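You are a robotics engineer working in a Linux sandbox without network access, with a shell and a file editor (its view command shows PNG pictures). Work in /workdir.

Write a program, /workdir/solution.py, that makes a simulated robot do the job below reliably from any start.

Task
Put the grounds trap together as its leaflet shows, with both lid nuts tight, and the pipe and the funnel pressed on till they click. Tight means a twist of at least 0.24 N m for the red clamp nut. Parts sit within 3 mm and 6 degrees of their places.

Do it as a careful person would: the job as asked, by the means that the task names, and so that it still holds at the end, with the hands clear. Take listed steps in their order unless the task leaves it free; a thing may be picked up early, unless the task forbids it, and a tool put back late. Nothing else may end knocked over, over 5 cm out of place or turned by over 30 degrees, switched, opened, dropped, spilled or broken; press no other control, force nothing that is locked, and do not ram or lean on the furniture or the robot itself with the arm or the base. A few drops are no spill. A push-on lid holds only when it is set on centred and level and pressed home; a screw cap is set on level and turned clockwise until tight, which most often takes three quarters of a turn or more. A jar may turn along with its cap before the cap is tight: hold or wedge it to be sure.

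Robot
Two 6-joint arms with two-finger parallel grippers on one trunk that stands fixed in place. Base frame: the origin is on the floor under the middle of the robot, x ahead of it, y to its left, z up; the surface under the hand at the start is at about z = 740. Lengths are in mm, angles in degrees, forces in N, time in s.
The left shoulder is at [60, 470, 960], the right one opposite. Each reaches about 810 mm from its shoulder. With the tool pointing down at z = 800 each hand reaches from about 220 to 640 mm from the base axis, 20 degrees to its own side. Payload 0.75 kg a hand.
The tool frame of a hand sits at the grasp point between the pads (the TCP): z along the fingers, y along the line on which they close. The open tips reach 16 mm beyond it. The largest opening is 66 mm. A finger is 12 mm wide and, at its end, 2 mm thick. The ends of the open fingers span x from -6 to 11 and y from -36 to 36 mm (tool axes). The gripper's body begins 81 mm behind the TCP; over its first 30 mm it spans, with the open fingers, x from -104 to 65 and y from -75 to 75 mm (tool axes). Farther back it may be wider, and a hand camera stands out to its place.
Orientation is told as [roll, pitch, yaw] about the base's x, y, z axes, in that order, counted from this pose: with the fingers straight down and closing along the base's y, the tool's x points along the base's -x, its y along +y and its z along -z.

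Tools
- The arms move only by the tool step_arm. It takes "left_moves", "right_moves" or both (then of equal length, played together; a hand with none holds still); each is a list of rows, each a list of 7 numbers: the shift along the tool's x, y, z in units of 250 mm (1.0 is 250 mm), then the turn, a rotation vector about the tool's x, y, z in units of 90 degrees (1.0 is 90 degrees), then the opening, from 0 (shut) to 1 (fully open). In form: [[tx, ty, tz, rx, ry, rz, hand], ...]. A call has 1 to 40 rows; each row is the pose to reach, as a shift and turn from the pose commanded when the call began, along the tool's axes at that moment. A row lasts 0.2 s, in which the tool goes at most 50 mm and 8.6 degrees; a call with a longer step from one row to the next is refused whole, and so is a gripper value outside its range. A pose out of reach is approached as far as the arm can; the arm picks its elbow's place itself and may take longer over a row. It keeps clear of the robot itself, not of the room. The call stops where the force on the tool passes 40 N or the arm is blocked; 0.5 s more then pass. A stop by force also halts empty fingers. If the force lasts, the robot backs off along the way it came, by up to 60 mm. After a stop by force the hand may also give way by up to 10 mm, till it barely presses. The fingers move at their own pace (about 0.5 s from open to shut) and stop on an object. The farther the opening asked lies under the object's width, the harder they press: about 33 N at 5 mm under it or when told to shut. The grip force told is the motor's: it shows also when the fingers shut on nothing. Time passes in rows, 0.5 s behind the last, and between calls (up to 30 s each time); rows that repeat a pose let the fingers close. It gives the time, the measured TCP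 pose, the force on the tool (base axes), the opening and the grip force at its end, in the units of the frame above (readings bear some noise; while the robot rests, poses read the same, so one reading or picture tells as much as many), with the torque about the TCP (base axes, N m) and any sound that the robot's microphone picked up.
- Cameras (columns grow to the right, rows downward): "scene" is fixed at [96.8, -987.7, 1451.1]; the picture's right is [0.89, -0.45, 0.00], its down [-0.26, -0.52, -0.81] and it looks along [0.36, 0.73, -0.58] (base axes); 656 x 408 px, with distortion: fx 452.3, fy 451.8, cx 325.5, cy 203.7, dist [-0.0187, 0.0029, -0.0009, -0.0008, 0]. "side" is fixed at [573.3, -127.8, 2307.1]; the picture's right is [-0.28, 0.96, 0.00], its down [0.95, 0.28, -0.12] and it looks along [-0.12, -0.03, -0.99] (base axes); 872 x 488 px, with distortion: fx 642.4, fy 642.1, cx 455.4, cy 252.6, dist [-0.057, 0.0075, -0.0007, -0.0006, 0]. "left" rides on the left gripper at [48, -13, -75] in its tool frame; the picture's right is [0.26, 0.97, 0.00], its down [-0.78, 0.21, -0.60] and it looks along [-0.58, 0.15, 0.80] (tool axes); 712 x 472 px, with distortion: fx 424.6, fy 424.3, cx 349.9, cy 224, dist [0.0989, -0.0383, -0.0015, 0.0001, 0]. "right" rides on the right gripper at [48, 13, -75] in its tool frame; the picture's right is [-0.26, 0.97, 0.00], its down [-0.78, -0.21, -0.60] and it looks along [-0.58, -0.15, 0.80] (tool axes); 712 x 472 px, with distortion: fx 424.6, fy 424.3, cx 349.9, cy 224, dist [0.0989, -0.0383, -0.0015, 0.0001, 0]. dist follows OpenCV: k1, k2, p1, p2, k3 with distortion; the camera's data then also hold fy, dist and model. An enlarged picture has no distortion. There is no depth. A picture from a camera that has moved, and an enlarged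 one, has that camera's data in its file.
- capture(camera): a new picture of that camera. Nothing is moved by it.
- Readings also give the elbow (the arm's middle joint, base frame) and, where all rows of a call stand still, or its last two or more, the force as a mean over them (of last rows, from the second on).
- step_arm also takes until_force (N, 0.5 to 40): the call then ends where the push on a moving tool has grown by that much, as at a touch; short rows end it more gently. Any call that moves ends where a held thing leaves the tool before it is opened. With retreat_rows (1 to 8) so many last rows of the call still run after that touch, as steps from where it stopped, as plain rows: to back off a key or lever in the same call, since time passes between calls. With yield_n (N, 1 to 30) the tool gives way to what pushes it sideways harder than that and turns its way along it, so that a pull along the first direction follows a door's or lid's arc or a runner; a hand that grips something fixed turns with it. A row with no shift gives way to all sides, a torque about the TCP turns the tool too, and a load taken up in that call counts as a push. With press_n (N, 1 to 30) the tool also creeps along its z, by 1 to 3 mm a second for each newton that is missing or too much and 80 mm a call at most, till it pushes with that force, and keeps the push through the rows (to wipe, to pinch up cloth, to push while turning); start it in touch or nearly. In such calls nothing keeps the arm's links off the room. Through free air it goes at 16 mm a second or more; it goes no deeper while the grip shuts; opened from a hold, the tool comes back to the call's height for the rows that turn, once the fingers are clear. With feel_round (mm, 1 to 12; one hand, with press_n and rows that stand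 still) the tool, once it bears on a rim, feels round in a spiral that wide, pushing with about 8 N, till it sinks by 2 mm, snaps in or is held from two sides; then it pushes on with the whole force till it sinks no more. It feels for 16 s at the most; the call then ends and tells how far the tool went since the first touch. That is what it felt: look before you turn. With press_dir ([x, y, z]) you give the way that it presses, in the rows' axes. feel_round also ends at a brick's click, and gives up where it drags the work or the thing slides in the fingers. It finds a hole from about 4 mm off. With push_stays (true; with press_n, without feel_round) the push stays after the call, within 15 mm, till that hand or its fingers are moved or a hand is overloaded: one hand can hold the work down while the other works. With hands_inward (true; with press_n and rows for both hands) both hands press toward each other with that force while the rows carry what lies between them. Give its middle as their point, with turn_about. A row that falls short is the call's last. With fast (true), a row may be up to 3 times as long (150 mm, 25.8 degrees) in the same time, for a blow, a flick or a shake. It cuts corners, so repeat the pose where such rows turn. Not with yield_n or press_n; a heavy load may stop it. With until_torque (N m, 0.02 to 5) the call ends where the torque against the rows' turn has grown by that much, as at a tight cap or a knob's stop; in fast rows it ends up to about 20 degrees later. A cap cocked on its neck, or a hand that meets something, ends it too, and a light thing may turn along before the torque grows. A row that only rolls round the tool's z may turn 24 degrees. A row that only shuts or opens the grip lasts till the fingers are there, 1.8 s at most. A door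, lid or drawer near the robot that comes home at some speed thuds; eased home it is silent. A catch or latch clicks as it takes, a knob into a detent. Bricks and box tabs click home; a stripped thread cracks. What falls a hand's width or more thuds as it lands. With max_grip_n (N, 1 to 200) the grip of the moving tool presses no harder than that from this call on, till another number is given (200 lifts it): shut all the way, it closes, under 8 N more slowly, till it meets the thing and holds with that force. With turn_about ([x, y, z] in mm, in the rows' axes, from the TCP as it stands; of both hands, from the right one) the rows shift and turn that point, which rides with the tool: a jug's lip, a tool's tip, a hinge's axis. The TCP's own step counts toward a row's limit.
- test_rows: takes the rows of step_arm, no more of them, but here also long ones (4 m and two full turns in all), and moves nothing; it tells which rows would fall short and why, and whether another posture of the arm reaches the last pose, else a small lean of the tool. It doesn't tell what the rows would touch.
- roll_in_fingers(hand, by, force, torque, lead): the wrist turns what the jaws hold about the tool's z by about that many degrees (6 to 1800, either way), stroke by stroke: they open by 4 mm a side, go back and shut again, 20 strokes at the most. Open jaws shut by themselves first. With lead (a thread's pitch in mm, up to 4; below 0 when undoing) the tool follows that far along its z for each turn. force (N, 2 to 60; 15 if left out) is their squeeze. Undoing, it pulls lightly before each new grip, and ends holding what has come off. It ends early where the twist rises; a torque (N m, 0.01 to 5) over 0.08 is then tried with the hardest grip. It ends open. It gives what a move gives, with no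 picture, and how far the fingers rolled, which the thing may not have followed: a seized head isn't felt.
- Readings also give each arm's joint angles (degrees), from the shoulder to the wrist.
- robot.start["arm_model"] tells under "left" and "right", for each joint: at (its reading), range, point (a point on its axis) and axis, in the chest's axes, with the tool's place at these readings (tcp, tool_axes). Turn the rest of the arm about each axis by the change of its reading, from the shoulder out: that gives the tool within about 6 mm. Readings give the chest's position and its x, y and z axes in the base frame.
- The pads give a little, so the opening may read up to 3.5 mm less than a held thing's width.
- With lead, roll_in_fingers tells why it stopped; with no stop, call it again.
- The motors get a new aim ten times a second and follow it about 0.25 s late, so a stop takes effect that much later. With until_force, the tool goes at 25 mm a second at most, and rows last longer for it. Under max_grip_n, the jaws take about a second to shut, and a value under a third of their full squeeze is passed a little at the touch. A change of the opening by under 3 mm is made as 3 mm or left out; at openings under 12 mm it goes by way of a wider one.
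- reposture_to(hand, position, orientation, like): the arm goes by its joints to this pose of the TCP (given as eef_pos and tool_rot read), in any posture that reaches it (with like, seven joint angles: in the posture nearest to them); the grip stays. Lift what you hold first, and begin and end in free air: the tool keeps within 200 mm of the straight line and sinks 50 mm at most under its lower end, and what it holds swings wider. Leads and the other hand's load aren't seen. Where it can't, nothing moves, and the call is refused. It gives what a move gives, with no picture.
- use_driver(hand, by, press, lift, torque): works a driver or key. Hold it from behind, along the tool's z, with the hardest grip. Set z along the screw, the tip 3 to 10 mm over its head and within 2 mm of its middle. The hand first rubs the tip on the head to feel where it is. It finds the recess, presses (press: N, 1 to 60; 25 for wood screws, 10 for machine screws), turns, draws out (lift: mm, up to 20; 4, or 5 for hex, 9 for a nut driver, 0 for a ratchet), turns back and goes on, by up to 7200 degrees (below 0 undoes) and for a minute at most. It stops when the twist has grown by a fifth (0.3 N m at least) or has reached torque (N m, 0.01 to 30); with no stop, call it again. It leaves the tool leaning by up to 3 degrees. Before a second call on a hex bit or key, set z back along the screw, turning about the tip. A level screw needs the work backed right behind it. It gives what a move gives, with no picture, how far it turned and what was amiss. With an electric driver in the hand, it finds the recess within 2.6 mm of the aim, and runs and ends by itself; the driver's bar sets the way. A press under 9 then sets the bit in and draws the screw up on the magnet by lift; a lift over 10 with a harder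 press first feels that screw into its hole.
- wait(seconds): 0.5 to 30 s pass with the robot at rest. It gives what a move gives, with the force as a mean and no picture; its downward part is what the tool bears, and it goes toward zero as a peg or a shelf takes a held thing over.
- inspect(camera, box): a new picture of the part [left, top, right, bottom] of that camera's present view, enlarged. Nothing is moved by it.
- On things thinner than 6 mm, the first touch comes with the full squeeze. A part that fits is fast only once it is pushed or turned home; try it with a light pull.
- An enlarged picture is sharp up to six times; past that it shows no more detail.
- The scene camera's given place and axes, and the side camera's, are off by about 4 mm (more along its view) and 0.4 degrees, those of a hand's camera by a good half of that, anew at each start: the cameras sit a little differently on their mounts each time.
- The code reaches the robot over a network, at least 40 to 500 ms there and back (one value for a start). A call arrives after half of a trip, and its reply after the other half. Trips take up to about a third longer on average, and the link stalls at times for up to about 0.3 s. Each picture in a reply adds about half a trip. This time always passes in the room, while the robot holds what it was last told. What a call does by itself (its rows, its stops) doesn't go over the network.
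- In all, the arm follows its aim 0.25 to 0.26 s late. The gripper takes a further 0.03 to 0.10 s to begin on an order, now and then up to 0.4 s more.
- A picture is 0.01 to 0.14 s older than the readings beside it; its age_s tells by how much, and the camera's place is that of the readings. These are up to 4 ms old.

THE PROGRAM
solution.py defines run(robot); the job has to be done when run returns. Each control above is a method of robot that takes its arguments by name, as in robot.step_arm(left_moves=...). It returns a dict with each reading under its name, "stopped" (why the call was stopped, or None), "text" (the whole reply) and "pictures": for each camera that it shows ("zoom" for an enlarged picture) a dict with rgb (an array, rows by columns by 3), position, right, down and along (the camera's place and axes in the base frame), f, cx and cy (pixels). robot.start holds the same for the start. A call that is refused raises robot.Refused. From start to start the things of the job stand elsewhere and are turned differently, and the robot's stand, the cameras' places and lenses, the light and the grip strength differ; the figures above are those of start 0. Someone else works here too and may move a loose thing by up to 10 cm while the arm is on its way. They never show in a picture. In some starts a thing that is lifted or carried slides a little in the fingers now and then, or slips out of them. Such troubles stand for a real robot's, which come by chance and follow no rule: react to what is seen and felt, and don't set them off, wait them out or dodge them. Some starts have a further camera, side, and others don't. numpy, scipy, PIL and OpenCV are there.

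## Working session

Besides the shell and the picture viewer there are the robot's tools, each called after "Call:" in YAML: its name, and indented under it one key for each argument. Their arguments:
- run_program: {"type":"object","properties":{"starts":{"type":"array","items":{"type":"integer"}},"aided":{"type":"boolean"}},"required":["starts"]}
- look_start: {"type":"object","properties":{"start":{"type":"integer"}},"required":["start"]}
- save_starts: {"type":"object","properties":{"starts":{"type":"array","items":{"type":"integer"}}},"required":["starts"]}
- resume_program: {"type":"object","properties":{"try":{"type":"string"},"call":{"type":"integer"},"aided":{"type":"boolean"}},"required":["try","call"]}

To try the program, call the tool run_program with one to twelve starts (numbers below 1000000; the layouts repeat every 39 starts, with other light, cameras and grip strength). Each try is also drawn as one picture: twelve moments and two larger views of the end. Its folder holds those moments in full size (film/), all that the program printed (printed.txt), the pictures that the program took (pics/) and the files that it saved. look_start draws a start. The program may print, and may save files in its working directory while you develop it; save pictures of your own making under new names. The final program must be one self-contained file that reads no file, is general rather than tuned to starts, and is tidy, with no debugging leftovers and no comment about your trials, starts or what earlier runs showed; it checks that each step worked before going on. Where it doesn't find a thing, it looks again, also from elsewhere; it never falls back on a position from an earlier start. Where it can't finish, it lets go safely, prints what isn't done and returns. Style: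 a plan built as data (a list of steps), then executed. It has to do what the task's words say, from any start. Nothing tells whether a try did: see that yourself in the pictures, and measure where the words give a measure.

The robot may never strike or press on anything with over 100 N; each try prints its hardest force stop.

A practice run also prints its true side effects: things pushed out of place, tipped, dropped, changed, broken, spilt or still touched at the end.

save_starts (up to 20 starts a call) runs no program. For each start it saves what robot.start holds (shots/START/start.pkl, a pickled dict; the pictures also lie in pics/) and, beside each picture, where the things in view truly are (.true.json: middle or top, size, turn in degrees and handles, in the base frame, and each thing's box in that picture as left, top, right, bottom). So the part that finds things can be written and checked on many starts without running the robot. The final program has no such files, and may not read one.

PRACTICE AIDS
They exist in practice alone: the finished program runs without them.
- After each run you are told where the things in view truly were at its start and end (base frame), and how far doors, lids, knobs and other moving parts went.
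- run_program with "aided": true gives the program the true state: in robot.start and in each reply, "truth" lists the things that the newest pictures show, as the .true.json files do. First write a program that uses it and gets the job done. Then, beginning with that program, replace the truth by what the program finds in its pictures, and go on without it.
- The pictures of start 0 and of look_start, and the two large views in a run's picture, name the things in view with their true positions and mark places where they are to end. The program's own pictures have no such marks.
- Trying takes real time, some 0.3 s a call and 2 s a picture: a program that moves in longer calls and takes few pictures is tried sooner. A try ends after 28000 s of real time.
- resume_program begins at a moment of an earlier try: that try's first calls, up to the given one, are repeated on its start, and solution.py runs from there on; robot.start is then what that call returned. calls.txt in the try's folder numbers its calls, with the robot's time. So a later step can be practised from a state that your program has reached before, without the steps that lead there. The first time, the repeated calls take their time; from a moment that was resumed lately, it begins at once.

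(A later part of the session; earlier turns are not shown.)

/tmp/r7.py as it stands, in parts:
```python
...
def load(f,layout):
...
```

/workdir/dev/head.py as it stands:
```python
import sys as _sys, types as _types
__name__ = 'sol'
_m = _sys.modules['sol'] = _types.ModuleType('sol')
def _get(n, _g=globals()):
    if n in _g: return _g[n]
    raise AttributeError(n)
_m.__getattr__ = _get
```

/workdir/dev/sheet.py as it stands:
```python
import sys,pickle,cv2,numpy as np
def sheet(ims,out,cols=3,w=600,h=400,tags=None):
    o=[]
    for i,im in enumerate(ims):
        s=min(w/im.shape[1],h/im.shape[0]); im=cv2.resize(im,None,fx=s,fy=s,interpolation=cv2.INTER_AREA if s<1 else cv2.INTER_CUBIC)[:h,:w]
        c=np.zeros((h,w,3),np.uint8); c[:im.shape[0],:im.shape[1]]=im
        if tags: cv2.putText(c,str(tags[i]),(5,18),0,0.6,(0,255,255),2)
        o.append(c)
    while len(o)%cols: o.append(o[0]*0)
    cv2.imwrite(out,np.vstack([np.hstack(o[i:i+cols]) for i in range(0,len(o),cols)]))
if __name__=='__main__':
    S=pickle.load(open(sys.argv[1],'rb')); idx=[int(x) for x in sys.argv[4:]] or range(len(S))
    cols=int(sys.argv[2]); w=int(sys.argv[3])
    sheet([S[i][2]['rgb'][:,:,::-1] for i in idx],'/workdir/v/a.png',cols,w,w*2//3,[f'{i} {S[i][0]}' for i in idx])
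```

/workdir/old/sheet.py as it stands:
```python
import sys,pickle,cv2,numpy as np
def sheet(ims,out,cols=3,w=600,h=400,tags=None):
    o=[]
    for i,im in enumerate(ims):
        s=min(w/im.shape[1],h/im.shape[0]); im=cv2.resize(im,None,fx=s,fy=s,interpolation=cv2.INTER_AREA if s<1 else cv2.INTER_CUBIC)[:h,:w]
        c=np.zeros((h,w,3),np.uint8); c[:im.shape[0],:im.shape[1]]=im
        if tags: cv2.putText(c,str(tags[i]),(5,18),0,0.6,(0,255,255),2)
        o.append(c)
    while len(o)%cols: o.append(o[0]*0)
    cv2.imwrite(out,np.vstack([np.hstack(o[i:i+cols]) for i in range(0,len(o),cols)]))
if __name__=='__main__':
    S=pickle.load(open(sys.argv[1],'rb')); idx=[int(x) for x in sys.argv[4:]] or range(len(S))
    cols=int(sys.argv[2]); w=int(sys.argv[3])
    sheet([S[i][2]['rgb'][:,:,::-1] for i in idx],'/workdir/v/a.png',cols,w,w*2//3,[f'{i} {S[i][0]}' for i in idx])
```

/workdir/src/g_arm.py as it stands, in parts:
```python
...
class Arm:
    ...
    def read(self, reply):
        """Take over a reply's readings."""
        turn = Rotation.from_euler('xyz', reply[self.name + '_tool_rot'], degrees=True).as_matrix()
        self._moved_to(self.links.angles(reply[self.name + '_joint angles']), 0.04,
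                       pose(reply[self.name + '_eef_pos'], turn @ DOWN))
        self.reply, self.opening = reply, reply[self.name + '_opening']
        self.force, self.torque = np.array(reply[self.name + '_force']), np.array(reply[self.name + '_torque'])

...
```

Call:
run_program:
  starts: [142,152,118,119,120,122]
  aided: true

```text
start 142: the program ran to its end; ended at 1091 s after 398 calls; force stops 0; side effects: none; picture: runs/042_start142/film.png
truly, at the start (base frame, mm): grounds trap tank middle [469.0, 168.0, 813.0], turned -90.0 degrees; white baffle middle [470.0, 397.0, 811.0], turned -90.0 degrees; orange baffle middle [470.0, 453.0, 811.0], turned -90.0 degrees; strainer basket middle [433.0, 540.0, 780.0], turned -87.0 degrees; trap lid middle [451.0, -208.0, 758.0], turned 87.0 degrees; white standpipe middle [264.0, 496.0, 759.0], turned 111.0 degrees; red clamp nut middle [324.0, 168.0, 748.0], turned -29.0 degrees; red clamp nut middle [263.0, 372.0, 748.0], turned -117.0 degrees; blue inlet funnel middle [337.0, 393.0, 765.0], turned -21.0 degrees
truly, at the end (base frame, mm): grounds trap tank middle [357.0, 130.0, 813.0], turned -118.0 degrees; white baffle middle [365.0, 144.0, 806.0], turned -118.0 degrees; orange baffle middle [333.0, 86.0, 807.0], turned -118.0 degrees; strainer basket middle [395.0, 200.0, 820.0], turned -118.0 degrees; trap lid middle [358.0, 131.0, 888.0], turned -118.0 degrees; white standpipe middle [311.0, 43.0, 819.0], turned 44.0 degrees; red clamp nut middle [430.0, 268.0, 883.0], turned -113.0 degrees; red clamp nut middle [284.0, -8.0, 883.0], turned -95.0 degrees; blue inlet funnel middle [398.0, 206.0, 900.0], turned 41.0 degrees
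truly, parts that move: brown mailer left lid wing turns from 90 (shut) to 0 (open) degrees: 0 at the start, 0 to 0 on the way, 0 at the end; brown mailer left inner wall turns from 90 (shut) to 0 (open) degrees: 0 at the start, 0 to 0 on the way, 0 at the end; brown mailer left back ear turns from 90 (shut) to 0 (open) degrees: 0 at the start, 0 to 0 on the way, 0 at the end; brown mailer left wall top turns from 90 (shut) to 0 (open) degrees: 0 at the start, 0 to 0 on the way, 0 at the end; brown mailer left outer wall turns from 90 (shut) to 0 (open) degrees: -0 at the start, -0 to -0 on the way, -0 at the end
The grounds trap is put together.

start 152: the program ran to its end; ended at 1193 s after 460 calls; force stops 0; side effects: none; picture: runs/042_start152/film.png
truly, at the start (base frame, mm): grounds trap tank middle [575.0, 114.0, 813.0], turned -174.0 degrees; white baffle middle [470.0, 297.0, 811.0], turned -90.0 degrees; orange baffle middle [470.0, 354.0, 811.0], turned -90.0 degrees; strainer basket middle [371.0, 479.0, 780.0], turned 97.0 degrees; trap lid middle [403.0, -271.0, 758.0], turned 7.0 degrees; white standpipe middle [277.0, 350.0, 759.0], turned -123.0 degrees; red clamp nut middle [486.0, -72.0, 748.0], turned 171.0 degrees; red clamp nut middle [317.0, -63.0, 748.0], turned -147.0 degrees; blue inlet funnel middle [283.0, 248.0, 765.0], turned -88.0 degrees; trap leaflet middle [723.0, -235.0, 873.0], turned -89.0 degrees
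truly, at the end (base frame, mm): grounds trap tank middle [292.0, 26.0, 813.0], turned 89.0 degrees; white baffle middle [292.0, 11.0, 806.0], turned -91.0 degrees; orange baffle middle [294.0, 77.0, 807.0], turned 89.0 degrees; strainer basket middle [290.0, -54.0, 820.0], turned 88.0 degrees; trap lid middle [290.0, 26.0, 888.0], turned 89.0 degrees; white standpipe middle [294.0, 125.0, 819.0], turned -77.0 degrees; red clamp nut middle [295.0, 182.0, 883.0], turned 174.0 degrees; red clamp nut middle [288.0, -130.0, 883.0], turned 168.0 degrees; blue inlet funnel middle [288.0, -59.0, 900.0], turned -30.0 degrees
truly, parts that move: brown mailer left inner wall turns from 90 (shut) to 0 (open) degrees: 0 at the start, 0 to 0 on the way, 0 at the end; brown mailer left wall top turns from 90 (shut) to 0 (open) degrees: 0 at the start, 0 to 0 on the way, 0 at the end; brown mailer left outer wall turns from 90 (shut) to 0 (open) degrees: -0 at the start, -0 to -0 on the way, -0 at the end; brown mailer left back ear turns from 90 (shut) to 0 (open) degrees: 0 at the start, 0 to 0 on the way, 0 at the end
The grounds trap is put together.

start 118: the program ran to its end; ended at 1223 s after 504 calls; force stops 0; side effects: none; picture: runs/042_start118/film.png
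truly, at the start (base frame, mm): grounds trap tank middle [479.0, -122.0, 813.0], turned -89.0 degrees; white baffle middle [470.0, 147.0, 811.0], turned -90.0 degrees; orange baffle middle [470.0, 204.0, 811.0], turned -90.0 degrees; strainer basket middle [302.0, 306.0, 780.0], turned -176.0 degrees; trap lid middle [372.0, -488.0, 758.0], turned -165.0 degrees; white standpipe middle [284.0, 67.0, 759.0], turned -78.0 degrees; red clamp nut middle [252.0, 149.0, 748.0], turned -41.0 degrees; red clamp nut middle [307.0, -179.0, 748.0], turned 121.0 degrees; blue inlet funnel middle [326.0, -289.0, 765.0], turned 172.0 degrees; trap leaflet middle [731.0, -323.0, 873.0], turned -88.0 degrees
truly, at the end (base frame, mm): grounds trap tank middle [280.0, -19.0, 813.0], turned -96.0 degrees; white baffle middle [281.0, -4.0, 806.0], turned -96.0 degrees; orange baffle middle [276.0, -69.0, 807.0], turned -96.0 degrees; strainer basket middle [288.0, 60.0, 820.0], turned -96.0 degrees; trap lid middle [280.0, -19.0, 888.0], turned -96.0 degrees; white standpipe middle [270.0, -118.0, 819.0], turned 99.0 degrees; red clamp nut middle [296.0, 136.0, 883.0], turned 128.0 degrees; red clamp nut middle [265.0, -174.0, 883.0], turned -43.0 degrees; blue inlet funnel middle [289.0, 66.0, 900.0], turned 91.0 degrees
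truly, parts that move: brown mailer left inner wall turns from 90 (shut) to 0 (open) degrees: 0 at the start, 0 to 0 on the way, 0 at the end; brown mailer left wall top turns from 90 (shut) to 0 (open) degrees: 0 at the start, 0 to 0 on the way, 0 at the end; brown mailer left outer wall turns from 90 (shut) to 0 (open) degrees: -0 at the start, -0 to -0 on the way, -0 at the end; brown mailer left back ear turns from 90 (shut) to 0 (open) degrees: 0 at the start, 0 to 0 on the way, 0 at the end; brown mailer left front ear turns from 90 (shut) to 0 (open) degrees: -0 at the start, -0 to -0 on the way, -0 at the end
the standpipe did not click
the basket sits 2.2 mm off its place
The grounds trap is put together.

start 119: the program ran to its end; ended at 1374 s after 515 calls; force stops 0; side effects: none; picture: runs/042_start119/film.png
truly, at the start (base frame, mm): grounds trap tank middle [438.0, 85.0, 813.0], turned 95.0 degrees; white baffle middle [470.0, 297.0, 811.0], turned -90.0 degrees; orange baffle middle [470.0, 354.0, 811.0], turned -90.0 degrees; strainer basket middle [321.0, 461.0, 780.0], turned -92.0 degrees; trap lid middle [398.0, -271.0, 758.0], turned 9.0 degrees; white standpipe middle [254.0, 65.0, 759.0], turned 101.0 degrees; red clamp nut middle [237.0, -54.0, 748.0], turned -29.0 degrees; red clamp nut middle [294.0, 168.0, 748.0], turned -50.0 degrees; blue inlet funnel middle [264.0, 274.0, 765.0], turned 59.0 degrees
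truly, at the end (base frame, mm): grounds trap tank middle [328.0, 56.0, 813.0], turned 61.0 degrees; white baffle middle [320.0, 43.0, 806.0], turned -119.0 degrees; orange baffle middle [352.0, 99.0, 807.0], turned -119.0 degrees; strainer basket middle [289.0, -12.0, 820.0], turned 61.0 degrees; trap lid middle [328.0, 55.0, 888.0], turned 61.0 degrees; white standpipe middle [376.0, 142.0, 819.0], turned -13.0 degrees; red clamp nut middle [251.0, -80.0, 883.0], turned -118.0 degrees; red clamp nut middle [404.0, 192.0, 883.0], turned -177.0 degrees; blue inlet funnel middle [286.0, -19.0, 900.0], turned -75.0 degrees
truly, parts that move: brown mailer left inner wall turns from 90 (shut) to 0 (open) degrees: 0 at the start, 0 to 0 on the way, 0 at the end; brown mailer left wall top turns from 90 (shut) to 0 (open) degrees: 0 at the start, 0 to 0 on the way, 0 at the end; brown mailer left outer wall turns from 90 (shut) to 0 (open) degrees: -0 at the start, -0 to -0 on the way, -0 at the end; brown mailer left back ear turns from 90 (shut) to 0 (open) degrees: 0 at the start, 0 to 0 on the way, 0 at the end
the left arm was stopped: out of reach
the left arm was stopped: out of reach
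the standpipe slipped out of the fingers
the standpipe did not click
the basket slipped out of the fingers
the basket is not where it was
the left arm was stopped: out of reach
The grounds trap is put together.

start 120: the program ran to its end; ended at 1629 s after 581 calls; force stops 0; side effects: none; picture: runs/042_start120/film.png
truly, at the start (base frame, mm): grounds trap tank middle [548.0, 100.0, 813.0], turned -8.0 degrees; white baffle middle [520.0, 247.0, 811.0], turned -90.0 degrees; orange baffle middle [520.0, 303.0, 811.0], turned -90.0 degrees; strainer basket middle [583.0, 406.0, 780.0], turned 90.0 degrees; trap lid middle [444.0, -342.0, 758.0], turned 9.0 degrees; white standpipe middle [334.0, 261.0, 759.0], turned -83.0 degrees; red clamp nut middle [255.0, -8.0, 748.0], turned -144.0 degrees; red clamp nut middle [399.0, -84.0, 748.0], turned -110.0 degrees; blue inlet funnel middle [309.0, 111.0, 765.0], turned 61.0 degrees
truly, at the end (base frame, mm): grounds trap tank middle [318.0, 82.0, 813.0], turned -92.0 degrees; orange baffle middle [316.0, 33.0, 807.0], turned 88.0 degrees; strainer basket middle [320.0, 163.0, 820.0], turned 88.0 degrees; trap lid middle [319.0, 82.0, 888.0], turned -92.0 degrees; white standpipe middle [314.0, -16.0, 819.0], turned 47.0 degrees; red clamp nut middle [325.0, 238.0, 883.0], turned 128.0 degrees; red clamp nut middle [312.0, -73.0, 883.0], turned 105.0 degrees; blue inlet funnel middle [323.0, 167.0, 900.0], turned -168.0 degrees
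truly, parts that move: brown mailer left inner wall turns from 90 (shut) to 0 (open) degrees: 0 at the start, 0 to 0 on the way, 0 at the end; brown mailer left wall top turns from 90 (shut) to 0 (open) degrees: 0 at the start, 0 to 0 on the way, 0 at the end; brown mailer left outer wall turns from 90 (shut) to 0 (open) degrees: -0 at the start, -0 to -0 on the way, -0 at the end; brown mailer left front ear turns from 90 (shut) to 0 (open) degrees: -0 at the start, -0 to -0 on the way, -0 at the end; brown mailer left back ear turns from 90 (shut) to 0 (open) degrees: 0 at the start, 0 to 0 on the way, 0 at the end
the funnel is not where it was
the standpipe did not click
the right arm was stopped: it did not follow
the basket sits 2.7 mm off its place
The grounds trap is put together.

start 122: the program ran to its end; ended at 1097 s after 453 calls; force stops 0; side effects: none; picture: runs/042_start122/film.png
truly, at the start (base frame, mm): grounds trap tank middle [517.0, -166.0, 813.0], turned -81.0 degrees; white baffle middle [520.0, 47.0, 811.0], turned -90.0 degrees; orange baffle middle [520.0, 103.0, 811.0], turned -90.0 degrees; strainer basket middle [414.0, 221.0, 780.0], turned -15.0 degrees; trap lid middle [457.0, -476.0, 758.0], turned -177.0 degrees; white standpipe middle [362.0, -150.0, 759.0], turned -151.0 degrees; red clamp nut middle [231.0, -388.0, 748.0], turned 74.0 degrees; red clamp nut middle [366.0, -12.0, 748.0], turned 158.0 degrees; blue inlet funnel middle [320.0, -236.0, 765.0], turned 5.0 degrees
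truly, at the end (base frame, mm): grounds trap tank middle [320.0, -8.0, 813.0], turned -90.0 degrees; white baffle middle [321.0, 7.0, 806.0], turned -90.0 degrees; orange baffle middle [321.0, -58.0, 807.0], turned -90.0 degrees; strainer basket middle [319.0, 72.0, 820.0], turned 90.0 degrees; trap lid middle [320.0, -9.0, 888.0], turned -90.0 degrees; white standpipe middle [319.0, -107.0, 819.0], turned -148.0 degrees; red clamp nut middle [319.0, -164.0, 883.0], turned -85.0 degrees; red clamp nut middle [320.0, 148.0, 883.0], turned 162.0 degrees; blue inlet funnel middle [320.0, 76.0, 900.0], turned -103.0 degrees
truly, parts that move: brown mailer left inner wall turns from 90 (shut) to 0 (open) degrees: 0 at the start, 0 to 0 on the way, 0 at the end; brown mailer left wall top turns from 90 (shut) to 0 (open) degrees: 0 at the start, 0 to 0 on the way, 0 at the end; brown mailer left outer wall turns from 90 (shut) to 0 (open) degrees: -0 at the start, -0 to -0 on the way, -0 at the end; brown mailer left front ear turns from 90 (shut) to 0 (open) degrees: -0 at the start, -0 to -0 on the way, -0 at the end; brown mailer left back ear turns from 90 (shut) to 0 (open) degrees: 0 at the start, 0 to 0 on the way, 0 at the end
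The grounds trap is put together.
```

```bash
cd /workdir; grep -h 'confirm white' runs/042_start120/dbg.txt | cut -c1-150; grep -H -e 'confirm basket' -e 'lowered basket' runs/04*/dbg.txt | cut -c6-170;  grep -v '  try ' runs/042_start119/dbg.txt | grep -B3 -A1 TROUBLE | cut -c1-170
```

```text
[325] confirm white baffle [ 0.8 -0.3 -0.4] [-0.1  0.  -0.1] TRUE [-15.    0.5  66. ] yaw 0.0 tilt 0.0
040_start125/dbg.txt:[326] lowered basket [ 0.7 -0.9 -0.3 -0.2 -0.3 -0. ] F [-0.2  0.4  1. ] TRUE [-79.2   1.4  80. ] yaw -1.0 tilt 0.0
040_start125/dbg.txt:[332] confirm basket [-0.2 -1.   0.1] [ 0.1  0.  -0.2] TRUE [-79.2   1.4  80. ] yaw -1.0 tilt 0.0
040_start89/dbg.txt:[279] lowered basket [ 0.3  0.5  0.8 -0.  -0.1 -0.1] F [ 0.5 -1.1  2.8] TRUE [-78.1   1.6  80. ] yaw 0.0 tilt 0.0
040_start89/dbg.txt:[285] confirm basket [-1.6 -0.6 -0. ] [ 0.1  0.1 -0.2] TRUE [-78.1   1.6  80. ] yaw 0.0 tilt 0.0
040_start95/dbg.txt:[290] lowered basket [ 0.1 -0.1  1.3 -0.1 -0.  -0. ] F [-1.6  2.9 -1.9] TRUE [-78.7  -1.7  80. ] yaw 0.0 tilt 0.0
040_start95/dbg.txt:[296] confirm basket [-0.4  0.9  0.3] [0.1 0.2 0. ] TRUE [-78.7  -1.7  80. ] yaw 0.0 tilt 0.0
041_start108/dbg.txt:[273] lowered basket [ 0.9 -1.3  1.  -0.4 -0.3 -0. ] F [-1.2  0.4  0.5] TRUE [-79.1   0.2  80. ] yaw -180.0 tilt 0.0
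041_start108/dbg.txt:[279] confirm basket [-0.2  0.7  0.2] [ 0.1  0.1 -0. ] TRUE [-79.1   0.2  80. ] yaw -180.0 tilt 0.0
041_start117/dbg.txt:[528] lowered basket [ 0.9 -0.5 -0.  -0.4 -0.2 -0.1] F [-0.5  2.  -0.7] TRUE [-80.   0.  80.] yaw 0.0 tilt 0.0
041_start117/dbg.txt:[534] confirm basket [ 0.7 -0.5  0. ] [ 0.1  0.2 -0.2] TRUE [-80.   0.  80.] yaw 0.0 tilt 0.0
042_start118/dbg.txt:[306] lowered basket [ 0.1 -0.1  1.1  0.  -0.  -0. ] F [-1.1  2.7 -0.7] TRUE [-79.3  -1.3  80. ] yaw -180.0 tilt 0.0
042_start118/dbg.txt:[312] confirm basket [1.2 1.9 0.3] [ 0.1  0.1 -0.1] TRUE [-80.2  -2.4  80. ] yaw -180.0 tilt 0.0
042_start118/dbg.txt:[336] lowered basket [-0.2  0.8  0.5  0.1 -0.   0.1] F [-1.5  2.2 -1.7] TRUE [-79.4  -0.3  80. ] yaw 0.0 tilt 0.0
042_start118/dbg.txt:[342] confirm basket [0.3 0.7 0.1] [ 0.1 -0.2 -0.1] TRUE [-79.3  -1.3  80. ] yaw 0.0 tilt 0.0
042_start119/dbg.txt:[320] lowered basket [-0.1  0.1  0.   0.3  0.1  0. ] F [-1.7  4.7 -1.7] TRUE [-78.4   1.1  81. ] yaw 0.0 tilt 0.0
042_start119/dbg.txt:[327] confirm basket [-0.4 -0.  -0.3] [ 0.  -0.1  0.2] TRUE [-78.4   1.1  80. ] yaw 0.0 tilt 0.0
042_start120/dbg.txt:[377] lowered basket [-0.1  1.1  0.7  0.1  0.1 -0.1] F [-1.9  1.1 -1. ] TRUE [-82.   -0.9  80. ] yaw 179.0 tilt 0.0
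042_start120/dbg.txt:[383] confirm basket [2.3 1.4 0.3] [ 0.1  0.2 -0.2] TRUE [-82.   -0.9  80. ] yaw 179.0 tilt 0.0
042_start120/dbg.txt:[405] lowered basket [ 0.2  0.2  0.5 -0.   0.2  0. ] F [-1.1  0.8 -0.5] TRUE [-80.1   0.2  80. ] yaw -180.0 tilt 0.0
042_start120/dbg.txt:[411] confirm basket [0.7 1.2 0.5] [0.1 0.3 0.1] TRUE [-81.1   0.2  80. ] yaw -180.0 tilt 0.0
042_start122/dbg.txt:[292] lowered basket [-0.3  0.1  0.5  0.2  0.1 -0.1] F [-0.8  2.1 -1.5] TRUE [-80.  -1.  80.] yaw -180.0 tilt 0.0
042_start122/dbg.txt:[298] confirm basket [0.2 1.1 0.1] [ 0.1  0.2 -0.1] TRUE [-80.  -1.  80.] yaw -180.0 tilt 0.0
042_start142/dbg.txt:[228] lowered basket [ 0.9 -1.2 -0.1 -0.1 -0.1  0.1] F [-1.4  0.9  1.3] TRUE [-79.6   0.7  80. ] yaw 0.0 tilt 0.0
042_start142/dbg.txt:[234] confirm basket [-0.  -1.1  0.2] [ 0.1 -0.1 -0.2] TRUE [-79.6   0.7  80. ] yaw 0.0 tilt 0.0
042_start152/dbg.txt:[293] lowered basket [ 0.2 -1.3 -0.1 -0.4 -0.2 -0. ] F [-0.2  1.2 -0.1] TRUE [-81.   -0.4  80. ] yaw 0.0 tilt 0.0
042_start152/dbg.txt:[299] confirm basket [-1.9 -0.6  0.1] [-0.1  0.4  0. ] TRUE [-81.   -0.4  80. ] yaw 0.0 tilt 0.0
[77] put down True [ 1.2  0.7  0.7  0.2 -0.3  0. ] F [-2.  -0.9  3.6]
[80] stopover second nut [295.4 171.1 747.7] (array([300. , 335. , 747.7]), array([0., 0., 1.]))
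[83] look 0.2s second 0.66(172) d0.2/0.0
[85] TROUBLE Trouble('the left arm was stopped: out of reach') 
[87] chart [440.3  87.2] 95 stay 146.5 best 47.0 goal [348.4  43.5] 50 (array([321.1,  69.6]), '71')
[87] stopover second nut [295.6 171.1 747.8] (array([300. , 335. , 747.7]), array([0., 0., 1.]))
[89] look 0.3s second 0.67(173) d0.1/0.0
[91] TROUBLE Trouble('the left arm was stopped: out of reach') 
[93] chart [440.3  87.2] 95 stay 146.5 best 47.0 goal [348.4  43.5] 50 (array([321.1,  69.6]), '71')
--
[121] look 0.3s standp 0.60(286) d2.1/0.3
[124] grasp standpipe left 3 47 miss [-0.5 -0.9  0.  -0.  -0.1  0.2] open 37.8 cost 17.4
[125] == checkpoint holding standpipe t=398 pics 29
[126] TROUBLE Missing('the standpipe slipped out of the fingers') 
[134] look 0.2s standp 0.59(394) d0.8/0.3
--
[169] tips [ 0.9 -1.1 -8.7 -0.2 -0.5 -0.3] [-1.2  0.9 -0.2] 18.4
[178] pushed False [  0.2  -6.8 -10.3  -1.2  -1.7  -1.2] [-3.4  2.2  5.7] 16.6
[181] pressed False TRUE [98.5 -0.3 79. ] yaw 71.0 tilt 180.0
[181] TROUBLE Trouble('the standpipe did not click') 
[181] stopover standpipe [378.8 144.5 819.8] (array([610. , 515. , 759.5]), array([0., 1., 0.]))
--
[274] look 0.3s basket 0.79(786) d1.1/0.1
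[277] grasp basket left 0 1 miss [-0.1 -0.3 -0.8 -0.1  0.1  0. ] open 12.6 cost 4.0
[278] == checkpoint holding basket t=742 pics 57
[280] TROUBLE Missing('the basket slipped out of the fingers') 
[287] look 0.3s basket 0.00(792) d0.0/0.0
[289] look 0.3s basket 0.00(1460) d0.0/0.0
[289] TROUBLE Missing('the basket is not where it was') 
[294] look 0.2s basket 0.83(754) d0.2/0.3
--
[381] felt first nut [-3.7  4.3  9.2 -0.2  0.5 -0.9] F [-3.9 -4.2  8. ] ['the right tool went since the first touch: [-3.2, 2.9, -0.3]'] TRUE [-153.8    7.3  154. ] yaw -
[384] look 0.6s tank 0.81(125),0.00(1) d0.1/0.0 | lid 0.82(325),0.00(51) d0.1/0.0 | first  0.63(105),0.75(132) d0.5/1.5
[384] nut seen [-4.8  5.3  9.6]
[388] TROUBLE Trouble('the left arm was stopped: out of reach') 
[389] == checkpoint holding first nut t=999 pics 86
```

```bash
cd /workdir && ls && cat dev/mk.sh && wc -l src/*.py
```

```text
dev
old
pics
runs
shots
solution.py
src
start0
v
#!/bin/bash
# usage: mk.sh            -> final solution.py
#        mk.sh extra.py.. -> dev build with hooks
cd /workdir
if [ $# -eq 0 ]; then python3 dev/strip.py; else cat dev/head.py src/*.py dev/hook.py "$@" > solution.py; fi
python3 -c "import ast;ast.parse(open('solution.py').read())"
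    92 src/a_geom.py
   118 src/b_shape.py
   159 src/c_parts.py
   198 src/d_vision.py
   220 src/e_belief.py
    71 src/f_kin.py
   358 src/g_arm.py
   379 src/h_cell.py
   173 src/i_find.py
   263 src/j_hand.py
   194 src/k_tank.py
   434 src/m_steps.py
  2659 total
```

```bash
cd /workdir && cat dev/lt.py && ls runs | tail -12 && grep -v '  try ' runs/042_start119/dbg.txt | grep -B3 -A1 TROUBLE | cut -c1-170 | head -60
```

```text
# lt.py RUNDIR a b side [thing]  : call log with truth
exec(open('/workdir/dev/lib.py').read())
d,a,b,side=sys.argv[1],int(sys.argv[2]),int(sys.argv[3]),sys.argv[4]; names=sys.argv[5:]
log,_=pickle.load(open(f'/workdir/runs/{d}/log.pkl','rb'))
for n,name,kw,r in log:
    if a<=n<=b and side+'_eef_pos' in r:
        rows=kw.get(side+'_moves')
        tr=[(t['centre'],t['yaw'],t.get('tilt')) for t in r.get('truth') or [] if any(x in t['name'] for x in names)]
        print(n,name[:6],len(rows) if rows else '', (np.array(rows[-1])*([250]*3+[90]*3+[66])).round(1).tolist() if rows else '',r[side+'_eef_pos'],r[side+'_opening'],'F',r[side+'_force'],(r['stopped'] or '')[:18],r.get('heard') or '',*tr)
040_start89
040_start95
041_start103
041_start108
041_start113
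041_start117
042_start118
042_start119
042_start120
042_start122
042_start142
042_start152
[77] put down True [ 1.2  0.7  0.7  0.2 -0.3  0. ] F [-2.  -0.9  3.6]
[80] stopover second nut [295.4 171.1 747.7] (array([300. , 335. , 747.7]), array([0., 0., 1.]))
[83] look 0.2s second 0.66(172) d0.2/0.0
[85] TROUBLE Trouble('the left arm was stopped: out of reach') 
[87] chart [440.3  87.2] 95 stay 146.5 best 47.0 goal [348.4  43.5] 50 (array([321.1,  69.6]), '71')
[87] stopover second nut [295.6 171.1 747.8] (array([300. , 335. , 747.7]), array([0., 0., 1.]))
[89] look 0.3s second 0.67(173) d0.1/0.0
[91] TROUBLE Trouble('the left arm was stopped: out of reach') 
[93] chart [440.3  87.2] 95 stay 146.5 best 47.0 goal [348.4  43.5] 50 (array([321.1,  69.6]), '71')
--
[121] look 0.3s standp 0.60(286) d2.1/0.3
[124] grasp standpipe left 3 47 miss [-0.5 -0.9  0.  -0.  -0.1  0.2] open 37.8 cost 17.4
[125] == checkpoint holding standpipe t=398 pics 29
[126] TROUBLE Missing('the standpipe slipped out of the fingers') 
[134] look 0.2s standp 0.59(394) d0.8/0.3
--
[169] tips [ 0.9 -1.1 -8.7 -0.2 -0.5 -0.3] [-1.2  0.9 -0.2] 18.4
[178] pushed False [  0.2  -6.8 -10.3  -1.2  -1.7  -1.2] [-3.4  2.2  5.7] 16.6
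[181] pressed False TRUE [98.5 -0.3 79. ] yaw 71.0 tilt 180.0
[181] TROUBLE Trouble('the standpipe did not click') 
[181] stopover standpipe [378.8 144.5 819.8] (array([610. , 515. , 759.5]), array([0., 1., 0.]))
--
[274] look 0.3s basket 0.79(786) d1.1/0.1
[277] grasp basket left 0 1 miss [-0.1 -0.3 -0.8 -0.1  0.1  0. ] open 12.6 cost 4.0
[278] == checkpoint holding basket t=742 pics 57
[280] TROUBLE Missing('the basket slipped out of the fingers') 
[287] look 0.3s basket 0.00(792) d0.0/0.0
[289] look 0.3s basket 0.00(1460) d0.0/0.0
[289] TROUBLE Missing('the basket is not where it was') 
[294] look 0.2s basket 0.83(754) d0.2/0.3
--
[381] felt first nut [-3.7  4.3  9.2 -0.2  0.5 -0.9] F [-3.9 -4.2  8. ] ['the right tool went since the first touch: [-3.2, 2.9, -0.3]'] TRUE [-153.8    7.3  154. ] yaw -
[384] look 0.6s tank 0.81(125),0.00(1) d0.1/0.0 | lid 0.82(325),0.00(51) d0.1/0.0 | first  0.63(105),0.75(132) d0.5/1.5
[384] nut seen [-4.8  5.3  9.6]
[388] TROUBLE Trouble('the left arm was stopped: out of reach') 
[389] == checkpoint holding first nut t=999 pics 86
```

```bash
cd /workdir && timeout 100 python3 - <<'E'
exec(open('/workdir/dev/lib.py').read())
log,_=pickle.load(open('/workdir/runs/042_start119/log.pkl','rb'))
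for n,name,kw,r in log:
    if n in (83,84,85,86,90,91,385,386,387,388):
        print(n,name,{k:(len(v) if isinstance(v,list) else v) for k,v in kw.items()})
        t=r.get('text','')
        print('   ',' | '.join(l for l in t.split('\n') if ('left' in l or 'stop' in l or 'reach' in l) and 'camera' not in l)[:900])
E
```

```text
83 capture {'camera': 'left'}
    
84 step_arm {'left_moves': 5}
    left_eef_pos: [287.9, 166.7, 790.3] | left_tool_rot: [-0.5, 12.0, -154.7] | left_force: [0.8, -1.5, -1.1] | left_torque: [0.11, 0.02, 0.02] | left_opening: 49.0 | left_grasp_force: 0.0 | left_joint angles: [59.3, 23.9, 0.0, 114.6, -18.0, 42.3, -81.9] | left_elbow: [150.0, 319.1, 1210.0] | left joints allow a turn about the tool's z of: [90.0, -250.0]
85 step_arm {'left_moves': 7}
    left_eef_pos: [292.8, 171.3, 762.7] | left_tool_rot: [-0.3, 12.3, -154.8] | left_force: [-0.2, -1.0, 1.3] | left_torque: [0.06, 0.03, 0.04] | left_opening: 49.0 | left_grasp_force: 0.1 | left_joint angles: [58.5, 27.8, 0.0, 115.3, -20.4, 37.7, -80.0] | left_elbow: [161.0, 306.1, 1198.0] | left hand out of reach, approached as far as the arm can: row 4 (row 4: the arm would meet the robot's body; short by 4.0 mm and 0.0 degrees) | left joints allow a turn about the tool's z of: [0.0, -250.0]
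86 step_arm {'left_moves': 11}
    left_eef_pos: [279.6, 166.6, 820.8] | left_tool_rot: [-1.0, 12.3, -154.4] | left_force: [0.0, 0.7, -2.5] | left_mean force: [0.28, 0.74, -2.09] | left_torque: [-0.07, -0.02, -0.04] | left_opening: 49.0 | left_grasp_force: 0.1 | left_joint angles: [60.7, 19.4, 0.0, 114.3, -16.8, 47.7, -82.2] | left_elbow: [135.8, 334.2, 1223.0] | left joints allow a turn about the tool's z of: [90.0, -250.0]
90 step_arm {'left_moves': 5}
    left_eef_pos: [287.7, 168.6, 790.4] | left_tool_rot: [-0.7, 12.2, -154.5] | left_force: [0.2, -0.1, -0.1] | left_torque: [0.04, 0.03, 0.02] | left_opening: 49.0 | left_grasp_force: 0.1 | left_joint angles: [59.3, 23.8, 0.0, 114.8, -18.3, 42.4, -81.5] | left_elbow: [149.2, 318.8, 1211.1] | left joints allow a turn about the tool's z of: [90.0, -250.0]
91 step_arm {'left_moves': 7}
    left_eef_pos: [291.5, 171.6, 763.6] | left_tool_rot: [-0.6, 12.1, -154.7] | left_force: [0.1, -0.1, 1.5] | left_torque: [0.09, 0.02, 0.02] | left_opening: 49.0 | left_grasp_force: 0.1 | left_joint angles: [58.5, 27.6, 0.0, 115.3, -19.9, 38.1, -80.3] | left_elbow: [160.0, 306.0, 1198.1] | left hand out of reach, approached as far as the arm can: row 4 (row 4: the arm would meet the robot's body; short by 5.0 mm and 0.0 degrees) | left joints allow a turn about the tool's z of: [10.0, -250.0]
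385 step_arm {'right_moves': 1}
    left_eef_pos: [76.5, -81.7, 1012.8] | left_tool_rot: [-72.8, 70.0, 105.3] | left_force: [-0.4, -0.1, 0.7] | left_torque: [0.02, 0.0, -0.02] | left_opening: 65.9 | left_grasp_force: 0.0 | left_joint angles: [108.4, 55.8, 0.0, 43.2, -81.3, 106.2, -98.2] | left_elbow: [-28.9, 203.2, 1080.2]
386 step_arm {'right_moves': 6}
    left_eef_pos: [76.5, -81.7, 1012.9] | left_tool_rot: [-72.8, 70.0, 105.3] | left_force: [-0.1, 0.0, 0.1] | left_mean force: [-0.03, -0.14, 0.07] | left_torque: [0.01, -0.03, 0.02] | left_opening: 65.9 | left_grasp_force: 0.1 | left_joint angles: [108.4, 55.8, 0.0, 43.2, -81.3, 106.2, -98.2] | left_elbow: [-28.9, 203.2, 1080.2]
387 step_arm {'right_moves': 5}
    left_eef_pos: [76.5, -81.7, 1012.9] | left_tool_rot: [-72.8, 70.0, 105.3] | left_force: [0.4, 0.0, 0.1] | left_torque: [0.01, 0.0, -0.01] | left_opening: 65.9 | left_grasp_force: 0.0 | left_joint angles: [108.4, 55.8, 0.0, 43.2, -81.3, 106.2, -98.2] | left_elbow: [-28.9, 203.2, 1080.2]
388 step_arm {'left_moves': 8, 'fast': True}
    left_eef_pos: [37.5, -51.8, 1042.4] | left_tool_rot: [-72.9, 69.7, 96.3] | left_force: [-1.5, -5.0, 0.1] | left_torque: [0.0, -0.05, 0.07] | left_opening: 65.9 | left_grasp_force: 0.1 | left_joint angles: [114.1, 42.2, 0.0, 63.2, -80.4, 102.2, -92.4] | left_elbow: [-39.9, 246.2, 1142.1] | left hand out of reach, approached as far as the arm can: row 3 (row 3: the arm would meet the robot's body; short by 7.0 mm and 1.0 degrees) | left joints allow a turn about the tool's z of: [80.0, -260.0]
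```

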